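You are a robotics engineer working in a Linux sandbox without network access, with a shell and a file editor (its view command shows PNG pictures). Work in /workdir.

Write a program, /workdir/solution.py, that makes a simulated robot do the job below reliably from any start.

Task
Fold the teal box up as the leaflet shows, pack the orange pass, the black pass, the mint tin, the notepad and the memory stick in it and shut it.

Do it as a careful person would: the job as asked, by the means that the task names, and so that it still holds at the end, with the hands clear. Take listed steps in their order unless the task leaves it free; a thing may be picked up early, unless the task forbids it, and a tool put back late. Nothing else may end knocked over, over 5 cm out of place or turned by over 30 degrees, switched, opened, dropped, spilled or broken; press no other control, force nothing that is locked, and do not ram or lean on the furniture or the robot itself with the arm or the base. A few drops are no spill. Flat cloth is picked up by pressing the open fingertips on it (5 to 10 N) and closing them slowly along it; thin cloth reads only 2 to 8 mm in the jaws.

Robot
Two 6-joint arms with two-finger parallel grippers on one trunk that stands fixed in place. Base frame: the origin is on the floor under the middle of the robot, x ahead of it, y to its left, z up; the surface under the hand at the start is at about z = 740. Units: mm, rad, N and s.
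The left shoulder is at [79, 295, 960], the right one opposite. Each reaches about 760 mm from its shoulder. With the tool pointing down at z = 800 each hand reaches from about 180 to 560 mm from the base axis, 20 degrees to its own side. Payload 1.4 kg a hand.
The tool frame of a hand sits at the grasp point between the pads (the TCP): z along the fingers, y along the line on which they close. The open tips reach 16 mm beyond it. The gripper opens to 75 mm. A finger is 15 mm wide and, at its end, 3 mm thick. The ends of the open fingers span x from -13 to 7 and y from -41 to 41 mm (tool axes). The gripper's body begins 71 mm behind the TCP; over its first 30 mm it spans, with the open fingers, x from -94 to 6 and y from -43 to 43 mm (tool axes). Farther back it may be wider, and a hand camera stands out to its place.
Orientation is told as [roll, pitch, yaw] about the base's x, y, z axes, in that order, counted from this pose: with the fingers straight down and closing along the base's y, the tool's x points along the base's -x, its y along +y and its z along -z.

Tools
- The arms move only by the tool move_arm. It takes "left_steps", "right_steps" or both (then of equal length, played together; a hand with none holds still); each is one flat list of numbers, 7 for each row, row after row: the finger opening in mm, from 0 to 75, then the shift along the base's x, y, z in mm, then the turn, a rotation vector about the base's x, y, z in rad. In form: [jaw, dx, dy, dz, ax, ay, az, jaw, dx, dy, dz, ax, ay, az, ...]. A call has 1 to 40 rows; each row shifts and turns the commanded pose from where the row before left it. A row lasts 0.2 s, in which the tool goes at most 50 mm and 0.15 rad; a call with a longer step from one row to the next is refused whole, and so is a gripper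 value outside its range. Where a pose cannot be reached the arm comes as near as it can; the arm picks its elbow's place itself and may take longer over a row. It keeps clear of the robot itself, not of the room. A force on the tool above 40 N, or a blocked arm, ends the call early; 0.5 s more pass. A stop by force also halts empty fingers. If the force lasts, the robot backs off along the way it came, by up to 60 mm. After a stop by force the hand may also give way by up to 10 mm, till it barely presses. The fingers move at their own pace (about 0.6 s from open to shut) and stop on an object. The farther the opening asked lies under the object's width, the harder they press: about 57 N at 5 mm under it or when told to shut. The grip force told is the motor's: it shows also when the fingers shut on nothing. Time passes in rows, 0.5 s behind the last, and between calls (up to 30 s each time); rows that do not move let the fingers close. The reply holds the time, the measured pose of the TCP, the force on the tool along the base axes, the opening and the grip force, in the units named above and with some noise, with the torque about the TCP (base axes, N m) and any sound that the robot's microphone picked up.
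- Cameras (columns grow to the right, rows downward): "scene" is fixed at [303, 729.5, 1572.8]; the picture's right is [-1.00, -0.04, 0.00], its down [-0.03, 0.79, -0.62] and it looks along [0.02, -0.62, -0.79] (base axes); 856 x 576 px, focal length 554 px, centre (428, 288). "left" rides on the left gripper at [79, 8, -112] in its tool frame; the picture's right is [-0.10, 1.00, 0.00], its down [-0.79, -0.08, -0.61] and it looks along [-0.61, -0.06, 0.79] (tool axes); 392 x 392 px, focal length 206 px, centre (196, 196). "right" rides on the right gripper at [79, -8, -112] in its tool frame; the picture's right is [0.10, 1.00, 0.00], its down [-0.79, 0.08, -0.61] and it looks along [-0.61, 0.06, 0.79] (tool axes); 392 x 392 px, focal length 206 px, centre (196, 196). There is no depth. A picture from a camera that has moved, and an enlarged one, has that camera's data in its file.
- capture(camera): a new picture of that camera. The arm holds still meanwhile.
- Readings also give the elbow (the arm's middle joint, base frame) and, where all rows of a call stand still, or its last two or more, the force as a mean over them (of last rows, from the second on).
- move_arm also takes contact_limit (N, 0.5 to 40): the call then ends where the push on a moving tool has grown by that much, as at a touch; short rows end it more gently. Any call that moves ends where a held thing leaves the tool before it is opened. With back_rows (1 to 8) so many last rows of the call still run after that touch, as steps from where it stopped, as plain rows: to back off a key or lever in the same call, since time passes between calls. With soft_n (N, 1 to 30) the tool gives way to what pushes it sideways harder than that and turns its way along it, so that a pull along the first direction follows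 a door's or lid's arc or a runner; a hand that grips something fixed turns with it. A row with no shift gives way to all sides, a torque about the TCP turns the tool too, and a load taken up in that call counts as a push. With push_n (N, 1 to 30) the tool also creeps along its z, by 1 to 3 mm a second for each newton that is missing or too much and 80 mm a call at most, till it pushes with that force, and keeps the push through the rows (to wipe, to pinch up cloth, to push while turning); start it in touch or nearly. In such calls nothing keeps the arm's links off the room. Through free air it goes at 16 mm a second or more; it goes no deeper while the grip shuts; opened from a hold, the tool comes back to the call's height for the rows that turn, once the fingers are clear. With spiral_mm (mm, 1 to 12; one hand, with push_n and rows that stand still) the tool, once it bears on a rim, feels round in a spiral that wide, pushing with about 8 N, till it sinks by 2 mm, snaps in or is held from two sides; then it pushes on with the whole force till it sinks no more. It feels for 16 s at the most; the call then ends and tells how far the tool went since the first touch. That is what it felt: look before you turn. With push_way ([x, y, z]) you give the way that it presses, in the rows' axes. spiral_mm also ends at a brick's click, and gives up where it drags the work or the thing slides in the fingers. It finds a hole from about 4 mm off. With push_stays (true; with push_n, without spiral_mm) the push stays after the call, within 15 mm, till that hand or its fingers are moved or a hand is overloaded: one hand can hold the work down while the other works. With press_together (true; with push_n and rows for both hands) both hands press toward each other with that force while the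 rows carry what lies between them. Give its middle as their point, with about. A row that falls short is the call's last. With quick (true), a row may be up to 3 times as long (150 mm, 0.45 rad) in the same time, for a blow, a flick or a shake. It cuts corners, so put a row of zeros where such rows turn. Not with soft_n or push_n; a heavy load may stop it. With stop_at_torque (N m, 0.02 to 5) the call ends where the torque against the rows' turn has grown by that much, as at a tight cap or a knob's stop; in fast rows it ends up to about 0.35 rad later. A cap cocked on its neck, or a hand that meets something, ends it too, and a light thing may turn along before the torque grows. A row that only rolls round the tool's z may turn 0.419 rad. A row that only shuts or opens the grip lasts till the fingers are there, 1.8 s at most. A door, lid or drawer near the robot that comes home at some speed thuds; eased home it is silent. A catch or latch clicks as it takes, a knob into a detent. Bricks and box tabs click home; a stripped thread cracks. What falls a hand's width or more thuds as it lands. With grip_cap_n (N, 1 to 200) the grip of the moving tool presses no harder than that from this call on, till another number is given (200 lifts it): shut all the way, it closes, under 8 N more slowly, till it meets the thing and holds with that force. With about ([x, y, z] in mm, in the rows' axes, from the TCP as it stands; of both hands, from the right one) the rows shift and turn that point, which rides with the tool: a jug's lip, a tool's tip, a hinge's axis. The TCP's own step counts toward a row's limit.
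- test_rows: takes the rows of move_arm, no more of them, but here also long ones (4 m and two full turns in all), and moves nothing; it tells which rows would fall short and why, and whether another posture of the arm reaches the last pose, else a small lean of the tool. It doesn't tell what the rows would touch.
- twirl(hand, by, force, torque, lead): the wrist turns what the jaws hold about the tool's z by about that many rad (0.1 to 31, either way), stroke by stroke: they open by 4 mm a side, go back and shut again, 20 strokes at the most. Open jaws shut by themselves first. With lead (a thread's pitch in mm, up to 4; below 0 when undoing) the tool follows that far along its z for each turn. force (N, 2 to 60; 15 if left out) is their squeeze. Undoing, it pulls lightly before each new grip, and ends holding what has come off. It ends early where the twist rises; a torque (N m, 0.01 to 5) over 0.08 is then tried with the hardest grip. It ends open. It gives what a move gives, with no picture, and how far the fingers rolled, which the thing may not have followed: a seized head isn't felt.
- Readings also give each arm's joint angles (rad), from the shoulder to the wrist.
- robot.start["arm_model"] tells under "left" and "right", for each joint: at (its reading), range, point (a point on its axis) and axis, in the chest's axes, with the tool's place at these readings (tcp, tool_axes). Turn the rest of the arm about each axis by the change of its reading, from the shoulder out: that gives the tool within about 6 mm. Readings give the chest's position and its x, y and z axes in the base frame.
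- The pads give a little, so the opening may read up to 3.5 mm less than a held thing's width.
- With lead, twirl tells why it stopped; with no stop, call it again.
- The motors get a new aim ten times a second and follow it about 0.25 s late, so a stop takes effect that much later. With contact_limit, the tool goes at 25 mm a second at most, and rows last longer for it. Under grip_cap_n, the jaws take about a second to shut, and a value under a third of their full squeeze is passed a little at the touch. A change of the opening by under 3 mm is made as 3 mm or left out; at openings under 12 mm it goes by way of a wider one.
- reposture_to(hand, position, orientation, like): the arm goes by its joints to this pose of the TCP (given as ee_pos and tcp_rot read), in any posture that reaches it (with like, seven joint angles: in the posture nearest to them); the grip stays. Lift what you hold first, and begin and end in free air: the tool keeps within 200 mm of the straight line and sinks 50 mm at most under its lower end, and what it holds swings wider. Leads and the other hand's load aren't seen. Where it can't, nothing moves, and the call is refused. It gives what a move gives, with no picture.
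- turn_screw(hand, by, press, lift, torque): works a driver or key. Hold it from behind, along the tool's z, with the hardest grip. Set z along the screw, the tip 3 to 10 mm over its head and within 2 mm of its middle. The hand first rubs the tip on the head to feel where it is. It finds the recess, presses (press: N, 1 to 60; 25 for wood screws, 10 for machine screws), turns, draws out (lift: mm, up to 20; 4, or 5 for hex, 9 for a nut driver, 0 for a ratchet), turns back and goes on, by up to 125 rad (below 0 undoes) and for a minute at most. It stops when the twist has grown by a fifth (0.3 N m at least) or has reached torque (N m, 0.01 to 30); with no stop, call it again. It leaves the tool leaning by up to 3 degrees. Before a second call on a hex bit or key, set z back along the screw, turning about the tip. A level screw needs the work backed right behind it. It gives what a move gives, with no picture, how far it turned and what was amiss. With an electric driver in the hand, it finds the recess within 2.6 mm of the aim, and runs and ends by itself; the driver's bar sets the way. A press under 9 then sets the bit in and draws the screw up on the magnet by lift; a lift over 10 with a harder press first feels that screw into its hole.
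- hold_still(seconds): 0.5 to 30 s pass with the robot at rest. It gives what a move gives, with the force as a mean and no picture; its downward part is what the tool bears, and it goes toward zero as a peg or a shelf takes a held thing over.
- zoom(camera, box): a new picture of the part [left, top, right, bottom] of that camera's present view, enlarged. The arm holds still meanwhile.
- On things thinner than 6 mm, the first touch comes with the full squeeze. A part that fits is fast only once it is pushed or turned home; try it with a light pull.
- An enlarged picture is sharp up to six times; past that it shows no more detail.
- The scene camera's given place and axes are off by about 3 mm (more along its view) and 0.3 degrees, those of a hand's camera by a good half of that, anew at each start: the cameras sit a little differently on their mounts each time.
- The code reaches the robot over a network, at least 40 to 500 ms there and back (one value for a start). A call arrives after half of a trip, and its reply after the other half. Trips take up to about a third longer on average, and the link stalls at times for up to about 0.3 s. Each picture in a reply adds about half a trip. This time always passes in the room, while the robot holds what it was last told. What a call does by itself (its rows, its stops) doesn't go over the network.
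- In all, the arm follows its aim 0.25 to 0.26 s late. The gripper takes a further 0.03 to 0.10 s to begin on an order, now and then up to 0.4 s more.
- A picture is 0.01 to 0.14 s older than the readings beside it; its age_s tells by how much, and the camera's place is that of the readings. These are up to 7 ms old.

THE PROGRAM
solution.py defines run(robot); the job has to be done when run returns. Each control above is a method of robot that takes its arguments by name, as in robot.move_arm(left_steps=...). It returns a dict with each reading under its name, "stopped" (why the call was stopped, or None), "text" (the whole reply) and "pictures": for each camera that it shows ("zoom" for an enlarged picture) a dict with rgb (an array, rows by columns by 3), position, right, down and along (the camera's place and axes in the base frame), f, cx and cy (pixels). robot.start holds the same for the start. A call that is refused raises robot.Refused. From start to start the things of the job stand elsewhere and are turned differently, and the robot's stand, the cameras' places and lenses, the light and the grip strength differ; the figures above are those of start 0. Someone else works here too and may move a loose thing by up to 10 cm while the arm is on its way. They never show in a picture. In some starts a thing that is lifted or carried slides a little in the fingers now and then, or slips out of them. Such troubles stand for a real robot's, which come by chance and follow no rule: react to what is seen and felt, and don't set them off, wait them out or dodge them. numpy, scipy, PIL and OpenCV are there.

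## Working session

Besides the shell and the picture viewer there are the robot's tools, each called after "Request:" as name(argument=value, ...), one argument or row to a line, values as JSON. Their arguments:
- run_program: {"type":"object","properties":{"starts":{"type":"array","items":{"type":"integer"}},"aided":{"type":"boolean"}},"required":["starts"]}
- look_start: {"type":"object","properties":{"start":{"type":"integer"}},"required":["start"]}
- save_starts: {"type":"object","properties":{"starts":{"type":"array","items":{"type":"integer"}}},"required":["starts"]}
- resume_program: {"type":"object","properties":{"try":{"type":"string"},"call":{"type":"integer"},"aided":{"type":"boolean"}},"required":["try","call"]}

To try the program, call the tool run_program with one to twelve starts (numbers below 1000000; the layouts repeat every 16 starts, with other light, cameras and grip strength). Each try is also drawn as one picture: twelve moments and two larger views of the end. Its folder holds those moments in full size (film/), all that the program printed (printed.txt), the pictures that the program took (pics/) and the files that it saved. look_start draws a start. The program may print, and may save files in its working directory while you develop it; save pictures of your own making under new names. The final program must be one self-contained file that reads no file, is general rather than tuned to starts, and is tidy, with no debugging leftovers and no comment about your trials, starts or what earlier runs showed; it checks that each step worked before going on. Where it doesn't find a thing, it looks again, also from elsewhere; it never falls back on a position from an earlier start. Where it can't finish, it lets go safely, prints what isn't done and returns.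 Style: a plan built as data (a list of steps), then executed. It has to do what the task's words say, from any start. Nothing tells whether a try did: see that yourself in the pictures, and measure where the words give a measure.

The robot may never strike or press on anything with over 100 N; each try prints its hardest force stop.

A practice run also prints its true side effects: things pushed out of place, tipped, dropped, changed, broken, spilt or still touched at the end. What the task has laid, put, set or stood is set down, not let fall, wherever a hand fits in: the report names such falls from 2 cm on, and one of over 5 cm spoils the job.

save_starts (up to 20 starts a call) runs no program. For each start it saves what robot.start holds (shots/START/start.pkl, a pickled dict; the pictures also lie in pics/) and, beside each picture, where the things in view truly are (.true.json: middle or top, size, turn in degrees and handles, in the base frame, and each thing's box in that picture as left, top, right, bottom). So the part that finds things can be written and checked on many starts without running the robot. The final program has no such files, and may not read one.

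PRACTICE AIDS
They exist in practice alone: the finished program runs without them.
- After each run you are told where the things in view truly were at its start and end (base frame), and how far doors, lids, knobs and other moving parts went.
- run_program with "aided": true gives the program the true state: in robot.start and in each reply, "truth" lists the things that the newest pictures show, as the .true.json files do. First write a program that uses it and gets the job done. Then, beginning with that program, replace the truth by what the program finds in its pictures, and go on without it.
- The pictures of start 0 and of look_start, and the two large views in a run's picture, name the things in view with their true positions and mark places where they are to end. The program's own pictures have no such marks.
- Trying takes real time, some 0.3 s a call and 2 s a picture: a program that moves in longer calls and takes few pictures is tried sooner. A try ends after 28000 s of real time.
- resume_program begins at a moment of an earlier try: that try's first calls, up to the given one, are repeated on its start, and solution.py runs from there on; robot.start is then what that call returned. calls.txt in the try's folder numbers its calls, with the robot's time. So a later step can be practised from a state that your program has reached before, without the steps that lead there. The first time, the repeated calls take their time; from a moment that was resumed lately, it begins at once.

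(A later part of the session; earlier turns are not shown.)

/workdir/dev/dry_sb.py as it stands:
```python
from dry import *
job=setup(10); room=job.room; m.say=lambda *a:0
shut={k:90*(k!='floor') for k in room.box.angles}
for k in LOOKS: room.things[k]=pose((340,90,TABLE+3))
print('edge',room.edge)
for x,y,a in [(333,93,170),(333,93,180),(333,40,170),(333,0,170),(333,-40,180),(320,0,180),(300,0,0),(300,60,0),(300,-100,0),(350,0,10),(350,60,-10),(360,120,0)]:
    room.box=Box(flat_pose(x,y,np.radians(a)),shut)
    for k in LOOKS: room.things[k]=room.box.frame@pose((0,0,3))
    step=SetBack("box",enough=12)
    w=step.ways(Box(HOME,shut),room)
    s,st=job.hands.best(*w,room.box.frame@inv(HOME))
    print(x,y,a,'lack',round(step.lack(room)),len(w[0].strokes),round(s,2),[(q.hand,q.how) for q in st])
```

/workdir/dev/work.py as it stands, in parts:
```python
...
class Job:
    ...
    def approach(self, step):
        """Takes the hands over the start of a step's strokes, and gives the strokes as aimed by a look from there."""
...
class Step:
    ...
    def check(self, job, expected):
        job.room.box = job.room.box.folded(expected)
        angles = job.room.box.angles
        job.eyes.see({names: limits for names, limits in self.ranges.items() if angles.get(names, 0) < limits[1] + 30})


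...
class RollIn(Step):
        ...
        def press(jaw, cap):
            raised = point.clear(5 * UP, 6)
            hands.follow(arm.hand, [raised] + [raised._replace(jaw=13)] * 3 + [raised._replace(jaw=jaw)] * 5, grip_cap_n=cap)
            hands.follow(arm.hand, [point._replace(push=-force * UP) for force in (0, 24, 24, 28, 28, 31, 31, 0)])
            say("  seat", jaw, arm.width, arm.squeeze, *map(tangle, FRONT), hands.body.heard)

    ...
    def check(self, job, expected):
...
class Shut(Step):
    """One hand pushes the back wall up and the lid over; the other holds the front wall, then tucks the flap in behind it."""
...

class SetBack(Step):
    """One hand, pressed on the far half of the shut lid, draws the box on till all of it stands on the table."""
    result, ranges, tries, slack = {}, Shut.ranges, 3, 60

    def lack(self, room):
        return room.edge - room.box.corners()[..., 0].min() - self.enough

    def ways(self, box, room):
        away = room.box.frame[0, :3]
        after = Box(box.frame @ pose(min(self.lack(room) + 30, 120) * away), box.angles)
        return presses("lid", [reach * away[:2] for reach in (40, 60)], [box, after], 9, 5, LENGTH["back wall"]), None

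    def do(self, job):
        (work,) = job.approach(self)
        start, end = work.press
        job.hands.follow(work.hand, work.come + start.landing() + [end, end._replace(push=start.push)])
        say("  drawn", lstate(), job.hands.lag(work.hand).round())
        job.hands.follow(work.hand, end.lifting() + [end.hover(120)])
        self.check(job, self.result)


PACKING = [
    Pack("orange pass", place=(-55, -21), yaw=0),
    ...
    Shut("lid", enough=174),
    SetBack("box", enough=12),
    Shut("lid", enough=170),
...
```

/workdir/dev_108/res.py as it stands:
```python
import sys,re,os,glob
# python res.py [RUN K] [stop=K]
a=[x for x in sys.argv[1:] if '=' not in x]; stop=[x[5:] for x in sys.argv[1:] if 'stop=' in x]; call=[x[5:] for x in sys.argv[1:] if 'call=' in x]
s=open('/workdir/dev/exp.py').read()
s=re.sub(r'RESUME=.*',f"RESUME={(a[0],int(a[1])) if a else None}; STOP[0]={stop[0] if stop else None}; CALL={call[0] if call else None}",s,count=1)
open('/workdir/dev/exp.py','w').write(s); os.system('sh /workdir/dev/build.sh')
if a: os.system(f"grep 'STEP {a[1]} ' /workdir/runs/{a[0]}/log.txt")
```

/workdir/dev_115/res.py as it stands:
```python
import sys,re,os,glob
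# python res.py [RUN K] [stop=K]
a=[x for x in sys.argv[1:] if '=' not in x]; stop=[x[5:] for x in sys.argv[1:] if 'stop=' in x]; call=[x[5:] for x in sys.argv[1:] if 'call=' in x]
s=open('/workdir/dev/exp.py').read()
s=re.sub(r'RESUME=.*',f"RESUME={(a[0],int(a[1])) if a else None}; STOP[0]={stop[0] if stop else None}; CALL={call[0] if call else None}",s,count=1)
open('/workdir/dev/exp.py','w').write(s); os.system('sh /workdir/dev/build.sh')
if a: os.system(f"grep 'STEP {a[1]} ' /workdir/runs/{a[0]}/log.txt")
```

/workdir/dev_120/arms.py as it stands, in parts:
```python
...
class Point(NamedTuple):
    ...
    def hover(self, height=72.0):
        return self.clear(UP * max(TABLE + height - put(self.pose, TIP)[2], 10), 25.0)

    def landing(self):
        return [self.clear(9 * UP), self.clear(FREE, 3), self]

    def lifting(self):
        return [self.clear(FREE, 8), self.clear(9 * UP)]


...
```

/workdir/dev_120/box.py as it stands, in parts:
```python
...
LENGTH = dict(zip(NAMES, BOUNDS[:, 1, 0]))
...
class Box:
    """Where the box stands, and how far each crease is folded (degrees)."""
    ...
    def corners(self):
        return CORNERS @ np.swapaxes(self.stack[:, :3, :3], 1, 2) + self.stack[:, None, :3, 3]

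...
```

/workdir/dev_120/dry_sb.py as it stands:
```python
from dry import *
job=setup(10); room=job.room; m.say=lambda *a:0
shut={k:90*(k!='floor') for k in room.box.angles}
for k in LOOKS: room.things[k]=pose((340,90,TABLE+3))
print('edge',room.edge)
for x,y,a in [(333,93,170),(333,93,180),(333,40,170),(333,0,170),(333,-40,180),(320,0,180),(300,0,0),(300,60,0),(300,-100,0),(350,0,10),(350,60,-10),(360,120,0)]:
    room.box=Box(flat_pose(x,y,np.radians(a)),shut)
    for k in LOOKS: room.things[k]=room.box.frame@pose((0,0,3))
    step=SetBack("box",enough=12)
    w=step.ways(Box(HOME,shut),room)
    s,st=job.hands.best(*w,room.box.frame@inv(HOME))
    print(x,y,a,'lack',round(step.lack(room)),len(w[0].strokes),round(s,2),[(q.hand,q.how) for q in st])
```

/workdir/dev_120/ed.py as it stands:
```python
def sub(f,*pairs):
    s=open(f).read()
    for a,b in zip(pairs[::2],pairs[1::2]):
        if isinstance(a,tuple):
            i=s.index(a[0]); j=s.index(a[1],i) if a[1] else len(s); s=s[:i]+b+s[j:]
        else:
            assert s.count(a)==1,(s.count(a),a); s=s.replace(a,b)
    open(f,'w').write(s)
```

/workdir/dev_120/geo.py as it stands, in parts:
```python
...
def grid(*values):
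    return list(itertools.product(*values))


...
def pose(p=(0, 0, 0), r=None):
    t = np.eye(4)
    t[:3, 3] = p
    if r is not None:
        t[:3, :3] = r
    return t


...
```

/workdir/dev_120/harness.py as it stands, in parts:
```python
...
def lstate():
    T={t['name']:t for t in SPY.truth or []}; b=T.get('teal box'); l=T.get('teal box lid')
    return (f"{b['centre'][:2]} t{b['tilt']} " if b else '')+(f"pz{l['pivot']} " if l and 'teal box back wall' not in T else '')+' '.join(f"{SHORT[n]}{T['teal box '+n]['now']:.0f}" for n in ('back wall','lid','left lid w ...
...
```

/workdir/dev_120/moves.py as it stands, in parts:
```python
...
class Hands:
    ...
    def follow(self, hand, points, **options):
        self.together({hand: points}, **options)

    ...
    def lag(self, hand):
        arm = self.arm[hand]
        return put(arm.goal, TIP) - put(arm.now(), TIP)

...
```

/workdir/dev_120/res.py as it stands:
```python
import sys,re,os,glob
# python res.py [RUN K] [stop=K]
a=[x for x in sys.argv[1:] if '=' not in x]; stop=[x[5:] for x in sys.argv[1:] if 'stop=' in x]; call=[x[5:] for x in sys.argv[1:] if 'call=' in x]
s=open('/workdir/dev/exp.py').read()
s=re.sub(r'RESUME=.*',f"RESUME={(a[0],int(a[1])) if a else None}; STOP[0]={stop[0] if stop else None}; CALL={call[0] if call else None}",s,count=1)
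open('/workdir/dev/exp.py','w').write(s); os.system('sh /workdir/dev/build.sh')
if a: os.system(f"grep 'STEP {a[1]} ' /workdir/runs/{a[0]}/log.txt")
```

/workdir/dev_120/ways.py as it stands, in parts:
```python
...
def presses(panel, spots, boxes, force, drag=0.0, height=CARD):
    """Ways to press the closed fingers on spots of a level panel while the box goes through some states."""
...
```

View /tmp/a.png

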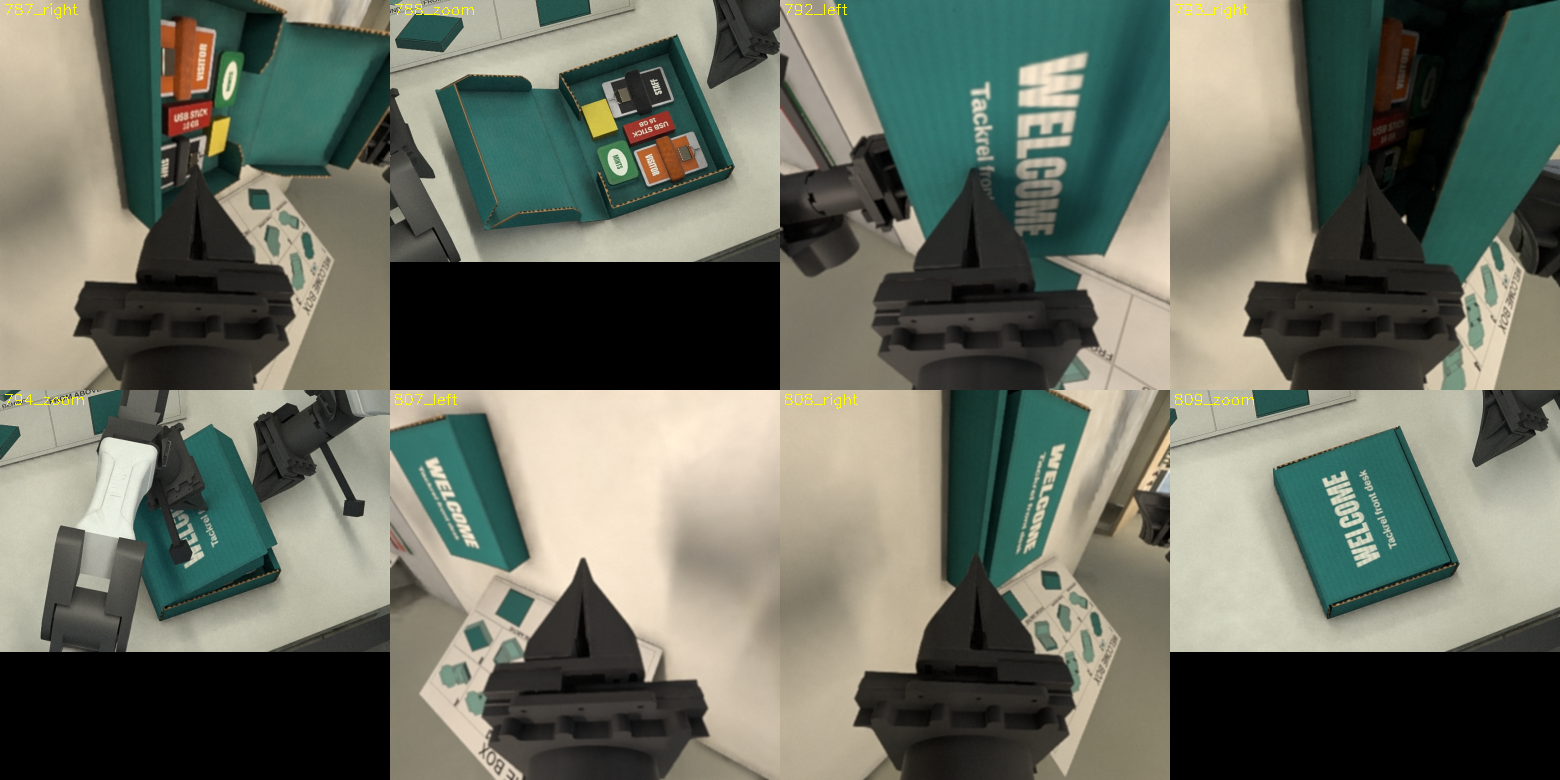

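View /workdir/runs/120_start273/film.png

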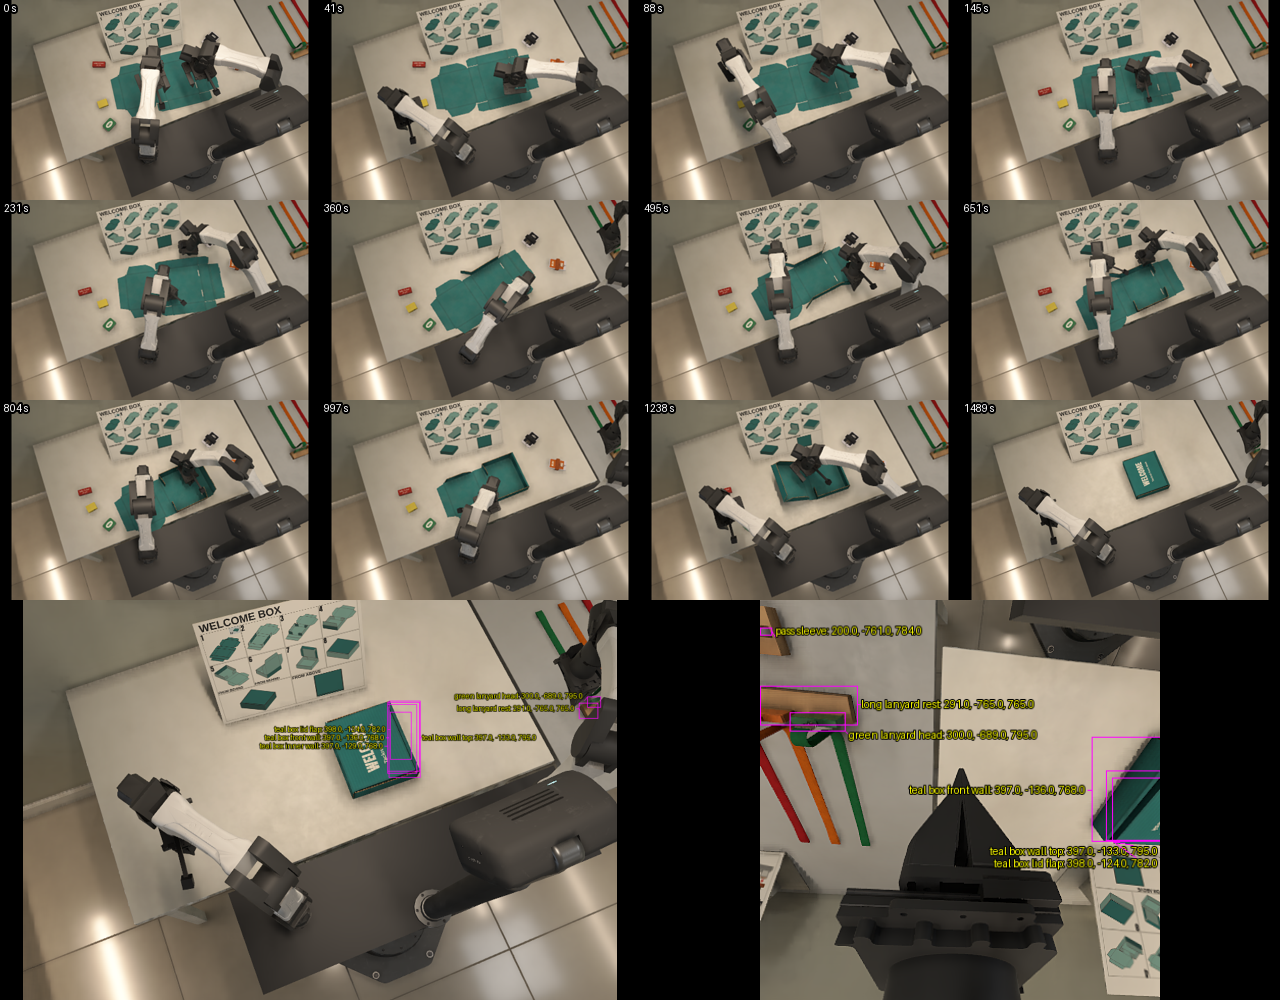

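```bash
cd /workdir/runs; grep -A22 "STEP 37" 111_start346/log.txt | cut -c1-190; echo; for f in 11[1-3]_*/log.txt; do a=$(grep "   91 " $f | tail -1 | grep -o "Lid[0-9]*\|\[[-0-9. ]*\]$" | tr '\n' ' '); b=$(grep -A3 "   91 " $f | grep " see " | tail -1 | grep -o "B1[0-9]*~[0-9]*([0-9]*)\|Lid[0-9]*~[0-9]*([0-9]*)" | tr '\n' ' '); echo "${f:9:3} $a | $b"; done
```

```text
[723] STEP 37 Shut lid t 1382 cpu 68
[723]  settle [1.0] r(90, 32, 0, 0) l(-90, 0, 0) 
[728]  see lrs 394/673 358,93,178 e2,2,0 l0,2,1 r-1,0,2 Fl81~2(71)!
[731]   swing [356.0, 85.0] t0 pz[354.0, -6.0, 794.0] Lid55 Lw97 Rw90 Fl71 T90 [ 0. -3. -4.]
[734]  see lrs 159/192 357,91,178 e1,-5,0 l0,2,-2 r0,-3,2 Lid55~1(56) Fl78~2(71)
[737]   tuck [357.0, 86.0] t0 pz[354.0, -5.0, 794.0] Lid63 Lw97 Rw90 Fl69 T90 [ 1. -1. -4.] [ 0. -3.  4.]
[739]   tuck [357.0, 88.0] t0 pz[355.0, -3.0, 794.0] Lid65 Lw97 Rw90 Fl110 T90 [ 0. -3. -5.] [ 1. -1.  8.]
[741]   tuck [357.0, 89.0] t0 pz[355.0, -2.0, 794.0] Lid70 Lw97 Rw90 Fl111 T90 [ 0. -4. -4.] [ 1. -1.  9.]
[742]   tuck [357.0, 91.0] t0 pz[355.0, 0.0, 794.0] Lid74 Lw97 Rw90 Fl112 T90 [ 0. -6. -4.] [ 2. -1. 10.]
[743]   tuck [357.0, 92.0] t0 pz[355.0, -1.0, 794.0] Lid84 Lw97 Rw90 Fl113 T90 [-0. -6.  2.] [ 1. -3.  9.]
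[746]   91 [357.0, 92.0] t0 B90 Lid92 Lw97 Rw90 Fl89 T90 [ 0. -7. -0.]
[751]  see lrs 378/502 358,98,179 e2,-1,0 l0,3,0 r-1,-4,2 B177~0 B89~0 Lid88~0(88) Lw91~3(97)
[751] STEP 38 SetBack box t 1443 cpu 70
[751]  settle [0.32] l(90, -14, 0) 
[755]  see ls 76/91 359,99,178 e2,0,0 l-3,0,1
[758]  see ls 68/77 381,98,177 e1,1,-1 l0,0,0 B178~1(176) B90~4(87) Lid89~4(88)
[760]  see lsl 100/126 382,98,178 e1,0,0 l0,0,0 l-1,0,-1 B179~1(176) B90~2(87) Lid89~2(88) Lw91~3(97)
[763]  see lslr 165/245 383,98,178 e2,0,0 l0,0,0 l-1,0,0 r-1,-1,0 B179~1(176) B89~1(87) Lid89~1(88) Lw91~3(97)
[763] STEP 39 Shut lid t 1468 cpu 72
[764] END cpu 72 clock 1472.8

340 Lid92 [0. 6. 2.]  | B180~1(180) Lid89~1(92) 
342 Lid94 [1. 2. 8.]  | B181~2(181) Lid91~2(94) 
343 Lid94 [ 1. -0.  6.]  | Lid86~2(93) 
345 Lid92 [0. 2. 1.]  | B180~1(180) Lid91~1(92) 
346 Lid92 [ 0. -7. -0.]  | Lid88~0(88) 
350 Lid94 [ 4. -5. 12.]  | Lid90~2(93) 
356 Lid92 [-1.  5. -0.]  | Lid93~3(92) 
358 Lid94 [-3.  3.  8.]  | Lid91~1(94) 
359 Lid94 [-0. -0.  7.]  | Lid93~2(94) 
361 Lid94 [3. 2. 6.]  | Lid87~2(94) 
362 Lid94 [-2.  1.  1.]  | B180~2(182) Lid90~2(94) 
366 Lid93 [1. 1. 7.]  | Lid87~3(93) 
368 Lid94 [-2. -1.  4.]  | B180~2(182) Lid87~3(94) 
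369 Lid94 [ 4. -2.  5.]  | B181~5(182) Lid92~5(94) 
370 Lid94 [ 2. -3.  6.]  | B179~0(182) Lid90~1(94) 
371 Lid94 [2. 0. 7.]  | B180~1(182) Lid92~1(94) 
372 Lid92 [ 1. -2.  1.]  | Lid89~2(93) 
373 Lid93 [1. 2. 5.]  | B180~1(180) Lid91~1(93) 
374 Lid93 [-2.  3.  6.]  | B180~0(181) Lid90~0(93) 
375 Lid94 [-0. -2.  6.]  | Lid90~1(94) 
377 Lid94 [0. 2. 5.]  | B179~3(182) Lid89~3(94) 
378 Lid93 [3. 3. 5.]  | B180~0(182) Lid90~0(94) 
379 Lid94 [-1.  1.  4.]  | Lid91~2(94) 
382 Lid94 [ 9. -4.  5.]  | B182~1(182) B102~3(88) Lid79~3(94) 
369 Lid94 [4. 1. 3.]  | Lid91~2(93) 
370 Lid93 [0. 3. 2.]  | Lid89~3(92) 
372 Lid93 [ 1. -1.  4.]  | Lid88~1(93) 
384 Lid94 [ 2. -3.  5.]  | B180~1(181) Lid93~1(93) 
387 Lid93 [1. 1. 5.]  | Lid89~2(93) 
390  | 
392 Lid92 [-0. -1.  2.]  | B180~0(179) Lid91~1(91) 
394 Lid94 [1. 1. 6.]  | B181~2(182) Lid94~2(94) 
396 Lid93 [1. 1. 3.]  | Lid85~1(93) 
397 Lid94 [-0.  0.  4.]  | Lid89~0(94) 
398 Lid92 [0. 0. 6.]  | B180~0(180) Lid91~0(92) 
399 Lid94 [3. 0. 6.]  | Lid90~3(94) 
```

```bash
cd /workdir/dev; python3 - <<'E'
from ed import sub
s=open('work.py').read()
a=s.index('class SetBack(Step):'); b=s.index('PACKING = [')
s=s[:a]+'''class PressHome(Step):
    """One hand presses the shut lid straight down and, if the box hangs over the table's edge, draws it on by the lid."""
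    result, ranges, tries, slack, pressed = {}, Shut.ranges, 3, 60, False

    def overhang(self, room):
        return room.edge - room.box.corners()[..., 0].min() - self.enough

    def lack(self, room):
        return max(self.overhang(room), not self.pressed)

    def ways(self, box, room):
        away, overhang, height = room.box.frame[0, :3], self.overhang(room), LENGTH["back wall"]
        if overhang <= 0:
            return presses("lid", grid((-40, 0, 40), [0]), [box], 9, 0, height), None
        after = Box(box.frame @ pose(min(overhang + 30, 120) * away), box.angles)
        return presses("lid", [reach * away[:2] for reach in (40, 60)], [box, after], 9, 5, height), None

    def do(self, job):
        (work,) = job.approach(self)
        start, end = work.press[0], work.press[-1]
        job.hands.follow(work.hand, work.come + start.landing() + [end, end._replace(push=start.push)])
        say("  drawn", lstate(), job.hands.lag(work.hand).round())
        job.hands.follow(work.hand, end.lifting() + [end.hover(120)])
        self.pressed = True
        self.check(job, self.result)


'''+s[b:]
s=s.replace('SetBack("box", enough=12)','PressHome("lid", enough=12)')
open('work.py','w').write(s)
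E
sed -i 's/SetBack("box"/PressHome("lid"/; s/(360,120,0)\]/(360,120,0),(420,0,0),(480,-100,20)]/' dry_sb.py; python res.py 111_start359 38; ./py dry_sb.py | cut -c1-90 | tail -5
```

```text
[688] STEP 38 SetBack box t 1399 cpu 62
350 0 10 lack 25 267 1.0 [('left', (np.float64(39.39231012048832), np.float64(-6.945927106
350 60 -10 lack 25 266 1.0 [('left', (np.float64(39.39231012048832), np.float64(6.94592710
360 120 0 lack 1 266 1.0 [('left', (np.float64(40.0), np.float64(0.0), 0, 0, 0))]
420 0 0 lack 1 394 1.0 [('left', (-40, 0, 45, 0, 0))]
480 -100 20 lack 1 394 1.0 [('right', (-40, 0, 45, 0, 0))]
```

Request:
resume_program(
  try="111_start359",
  call=688,
  aided=true,
)

```text
start 359: the program ran to its end; ended at 1400 s after 0 calls; force stops 0; side effects: none; picture: runs/121_start359/film.png
truly, at the start (base frame, mm): teal box middle [475.0, -81.0, 741.0], turned -1.0 degrees; orange pass middle [337.0, -441.0, 748.0], turned 43.0 degrees; teal box inside top [475.0, -80.0, 743.0], turned -1.0 degrees; black pass middle [495.0, -419.0, 748.0], turned 125.0 degrees; mint tin middle [306.0, 386.0, 749.0], turned -19.0 degrees; notepad middle [485.0, 536.0, 749.0], turned 55.0 degrees; memory stick middle [650.0, 455.0, 749.0], turned 15.0 degrees; teal box left lid wing middle [357.0, 156.0, 741.0], turned to 0.0 degrees (shut 90.0, open 0.0); teal box lid flap middle [482.0, 258.0, 741.0], turned to 0.0 degrees (shut 90.0, open 0.0); teal box lid middle [480.0, 150.0, 741.0], turned to 0.0 degrees (shut 90.0, open 0.0); teal box left back ear middle [344.0, 39.0, 741.0], turned to 0.0 degrees (shut 90.0, open 0.0); teal box back wall middle [477.0, 37.0, 741.0], turned to -0.0 degrees (shut 90.0, open 0.0); teal box left front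 ear middle [340.0, -196.0, 741.0], turned to -0.0 degrees (shut 90.0, open 0.0); teal box inner wall middle [472.0, -259.0, 741.0], turned to -0.0 degrees (shut 90.0, open 0.0); teal box right lid wing middle [602.0, 151.0, 741.0], turned to 0.0 degrees (shut 90.0, open 0.0); green lanyard head middle [350.0, -739.0, 795.0], turned -90.0 degrees
truly, at the end (base frame, mm): teal box middle [401.0, -37.0, 741.0], turned 0.0 degrees; teal box inside top [401.0, -36.0, 743.0], turned 0.0 degrees; mint tin middle [365.0, 18.0, 752.0], turned 179.0 degrees; notepad middle [442.0, 18.0, 752.0], turned 0.0 degrees; teal box wall top middle [400.0, -126.0, 794.0], turned to 90.6 degrees (shut 90.0, open 0.0); teal box front wall middle [400.0, -129.0, 768.0], turned to 89.5 degrees (shut 90.0, open 0.0); teal box inner wall middle [400.0, -122.0, 768.0], turned to 88.6 degrees (shut 90.0, open 0.0); teal box lid flap middle [400.0, -118.0, 766.0], turned to 85.7 degrees (shut 90.0, open 0.0); teal box right front ear middle [477.0, -126.0, 768.0], turned to 89.6 degrees (shut 90.0, open 0.0); teal box lid middle [401.0, -30.0, 792.0], turned to 94.1 degrees (shut 90.0, open 0.0); teal box right lid wing middle [501.0, -34.0, 771.0], turned to 94.6 degrees (shut 90.0, open 0.0); teal box right side middle [507.0, -38.0, 768.0], turned to 90.1 degrees (shut 90.0, open 0.0); teal box left lid wing middle [299.0, -33.0, 771.0], turned to 91.4 degrees (shut 90.0, open 0.0); teal box left side middle [294.0, -37.0, 768.0], turned to 90.1 degrees (shut 90.0, open 0.0); teal box back wall middle [401.0, 55.0, 768.0], turned to 87.8 degrees (shut 90.0, open 0.0); teal box left back ear middle [324.0, 51.0, 768.0], turned to 90.8 degrees (shut 90.0, open 0.0)
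truly, parts that move: teal box left lid wing turns from 90 (shut) to 0 (open) degrees: 0 at the start, 0 to 158.9 on the way, 91.4 at the end; teal box lid flap turns from 90 (shut) to 0 (open) degrees: 0 at the start, 0 to 132.8 on the way, 85.7 at the end; teal box lid turns from 90 (shut) to 0 (open) degrees: 0 at the start, -1.6 to 94.3 on the way, 94.1 at the end; teal box left back ear turns from 90 (shut) to 0 (open) degrees: 0 at the start, -74.8 to 156.6 on the way, 90.8 at the end; teal box back wall turns from 90 (shut) to 0 (open) degrees: -0 at the start, -0.1 to 87.9 on the way, 87.8 at the end; teal box left front ear turns from 90 (shut) to 0 (open) degrees: -0 at the start, -73.7 to 145.4 on the way, 89.6 at the end; teal box inner wall turns from 90 (shut) to 0 (open) degrees: -0 at the start, -2.6 to 106.9 on the way, 88.6 at the end; teal box right lid wing turns from 90 (shut) to 0 (open) degrees: 0 at the start, 0 to 159.1 on the way, 94.6 at the end
EXC
```

```bash
cd /workdir/dev; cut -c1-170 ../runs/121_start359/log.txt | tail -9; python3 final.py; cd ..; cp -r dev dev_122; cp solution.py solution_122.py
```

```text
    ~~~~^^^^^^^
  File "solution.py", line 2489, in main
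    job,_,WORLD[0]=begin(robot,f"{RESUME[0]}/ck_{RESUME[1]}.pkl"); job.body.robot=SPY; K=RESUME[1]; plan=copy.deepcopy(PLAN); job.done=plan[:K]; plan=plan[K:]
                   ~~~~~^^^^^^^^^^^^^^^^^^^^^^^^^^^^^^^^^^^^^^^^^
  File "solution.py", line 2424, in begin
    SPY.n,state=pickle.load(open('/workdir/runs/'+resume,'rb'))
                ~~~~~~~~~~~^^^^^^^^^^^^^^^^^^^^^^^^^^^^^^^^^^^^
AttributeError: Can't get attribute 'SetBack' on <module 'solmod'>
[0] END cpu 0 clock 0
undefined {'trouble'}
unused ['_', '__init__', 'run']
attrs only stored []
2363 lines; longest 171
```

```bash
cd /workdir/dev; sed -i '1i SetBack=PressHome' harness.py; python res.py 111_start359 38
```

```text
[688] STEP 38 SetBack box t 1399 cpu 62
```

Request:
resume_program(
  try="111_start359",
  call=688,
  aided=true,
)

```text
start 359: the program ran to its end; ended at 1435 s after 15 calls; force stops 0; side effects: none; picture: runs/122_start359/film.png
truly, at the start (base frame, mm): teal box middle [475.0, -81.0, 741.0], turned -1.0 degrees; orange pass middle [337.0, -441.0, 748.0], turned 43.0 degrees; teal box inside top [475.0, -80.0, 743.0], turned -1.0 degrees; black pass middle [495.0, -419.0, 748.0], turned 125.0 degrees; mint tin middle [306.0, 386.0, 749.0], turned -19.0 degrees; notepad middle [485.0, 536.0, 749.0], turned 55.0 degrees; memory stick middle [650.0, 455.0, 749.0], turned 15.0 degrees; teal box left lid wing middle [357.0, 156.0, 741.0], turned to 0.0 degrees (shut 90.0, open 0.0); teal box lid flap middle [482.0, 258.0, 741.0], turned to 0.0 degrees (shut 90.0, open 0.0); teal box lid middle [480.0, 150.0, 741.0], turned to 0.0 degrees (shut 90.0, open 0.0); teal box left back ear middle [344.0, 39.0, 741.0], turned to 0.0 degrees (shut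 90.0, open 0.0); teal box back wall middle [477.0, 37.0, 741.0], turned to -0.0 degrees (shut 90.0, open 0.0); teal box left front ear middle [340.0, -196.0, 741.0], turned to -0.0 degrees (shut 90.0, open 0.0); teal box inner wall middle [472.0, -259.0, 741.0], turned to -0.0 degrees (shut 90.0, open 0.0); teal box right lid wing middle [602.0, 151.0, 741.0], turned to 0.0 degrees (shut 90.0, open 0.0); green lanyard head middle [350.0, -739.0, 795.0], turned -90.0 degrees
truly, at the end (base frame, mm): teal box middle [401.0, -37.0, 741.0], turned 0.0 degrees; green lanyard head middle [350.0, -739.0, 795.0], turned -90.0 degrees; teal box wall top middle [400.0, -126.0, 794.0], turned to 90.6 degrees (shut 90.0, open 0.0); teal box front wall middle [400.0, -129.0, 768.0], turned to 89.5 degrees (shut 90.0, open 0.0); teal box inner wall middle [400.0, -122.0, 768.0], turned to 88.6 degrees (shut 90.0, open 0.0); long lanyard rest middle [341.0, -815.0, 765.0], turned -90.0 degrees; teal box lid flap middle [400.0, -118.0, 766.0], turned to 85.5 degrees (shut 90.0, open 0.0)
truly, parts that move: teal box left lid wing turns from 90 (shut) to 0 (open) degrees: 0 at the start, 0 to 91.4 on the way, 91.4 at the end; teal box lid flap turns from 90 (shut) to 0 (open) degrees: 0 at the start, 0 to 85.7 on the way, 85.5 at the end; teal box lid turns from 90 (shut) to 0 (open) degrees: 0 at the start, 0 to 94.3 on the way, 94.3 at the end; teal box left back ear turns from 90 (shut) to 0 (open) degrees: 0 at the start, 0 to 90.8 on the way, 90.8 at the end; teal box back wall turns from 90 (shut) to 0 (open) degrees: -0 at the start, -0 to 87.9 on the way, 87.9 at the end; teal box left front ear turns from 90 (shut) to 0 (open) degrees: -0 at the start, -0 to -0 on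 the way, -0 at the end; teal box inner wall turns from 90 (shut) to 0 (open) degrees: -0 at the start, -0 to 88.6 on the way, 88.6 at the end; teal box right lid wing turns from 90 (shut) to 0 (open) degrees: 0 at the start, 0 to 94.6 on the way, 94.6 at the end
```

```bash
cd /workdir/dev; cut -c1-170 ../runs/122_start359/log.txt | tail -9; python3 final.py; cd ..; cmp solution.py solution_122.py && echo same; grep -c SetBack solution.py
```

```text
[688] STEP 38 PressHome lid t 1399 cpu 1
[688]  settle [1.0] l(-40, 0, 45, 0, 0) 
[692]  see ls 173/190 401,-40,0 e2,0,0 l-1,0,1 Fl91~3(86)
[693]   drawn [401.0, -37.0] t0 B88 Lid94 Lw91 Rw95 Fl86 T91 [ 1.  1. -3.]
[696]  see ls 168/188 401,-40,0 e2,0,0 l-1,0,1 B181~25(182) B89~1(88) Lid93~25(94) Fl91~3(86)
[699]  see lsr 243/285 402,-40,0 e2,0,0 l0,-1,1 r-1,1,1 B182~12(182) B89~1(88) Lid93~12(94) Fl91~3(86)
[702]  see lsrl 324/380 402,-40,0 e2,0,0 l0,-1,2 r-1,1,2 l-1,-1,1 B183~11(182) B88~1(88) Lid95~11(94) Fl91~3(86)
[702] STEP 39 Shut lid t 1430 cpu 3
[703] END cpu 2 clock 1434.6
undefined {'trouble'}
unused ['_', '__init__', 'run']
attrs only stored []
2363 lines; longest 171
same
0
```

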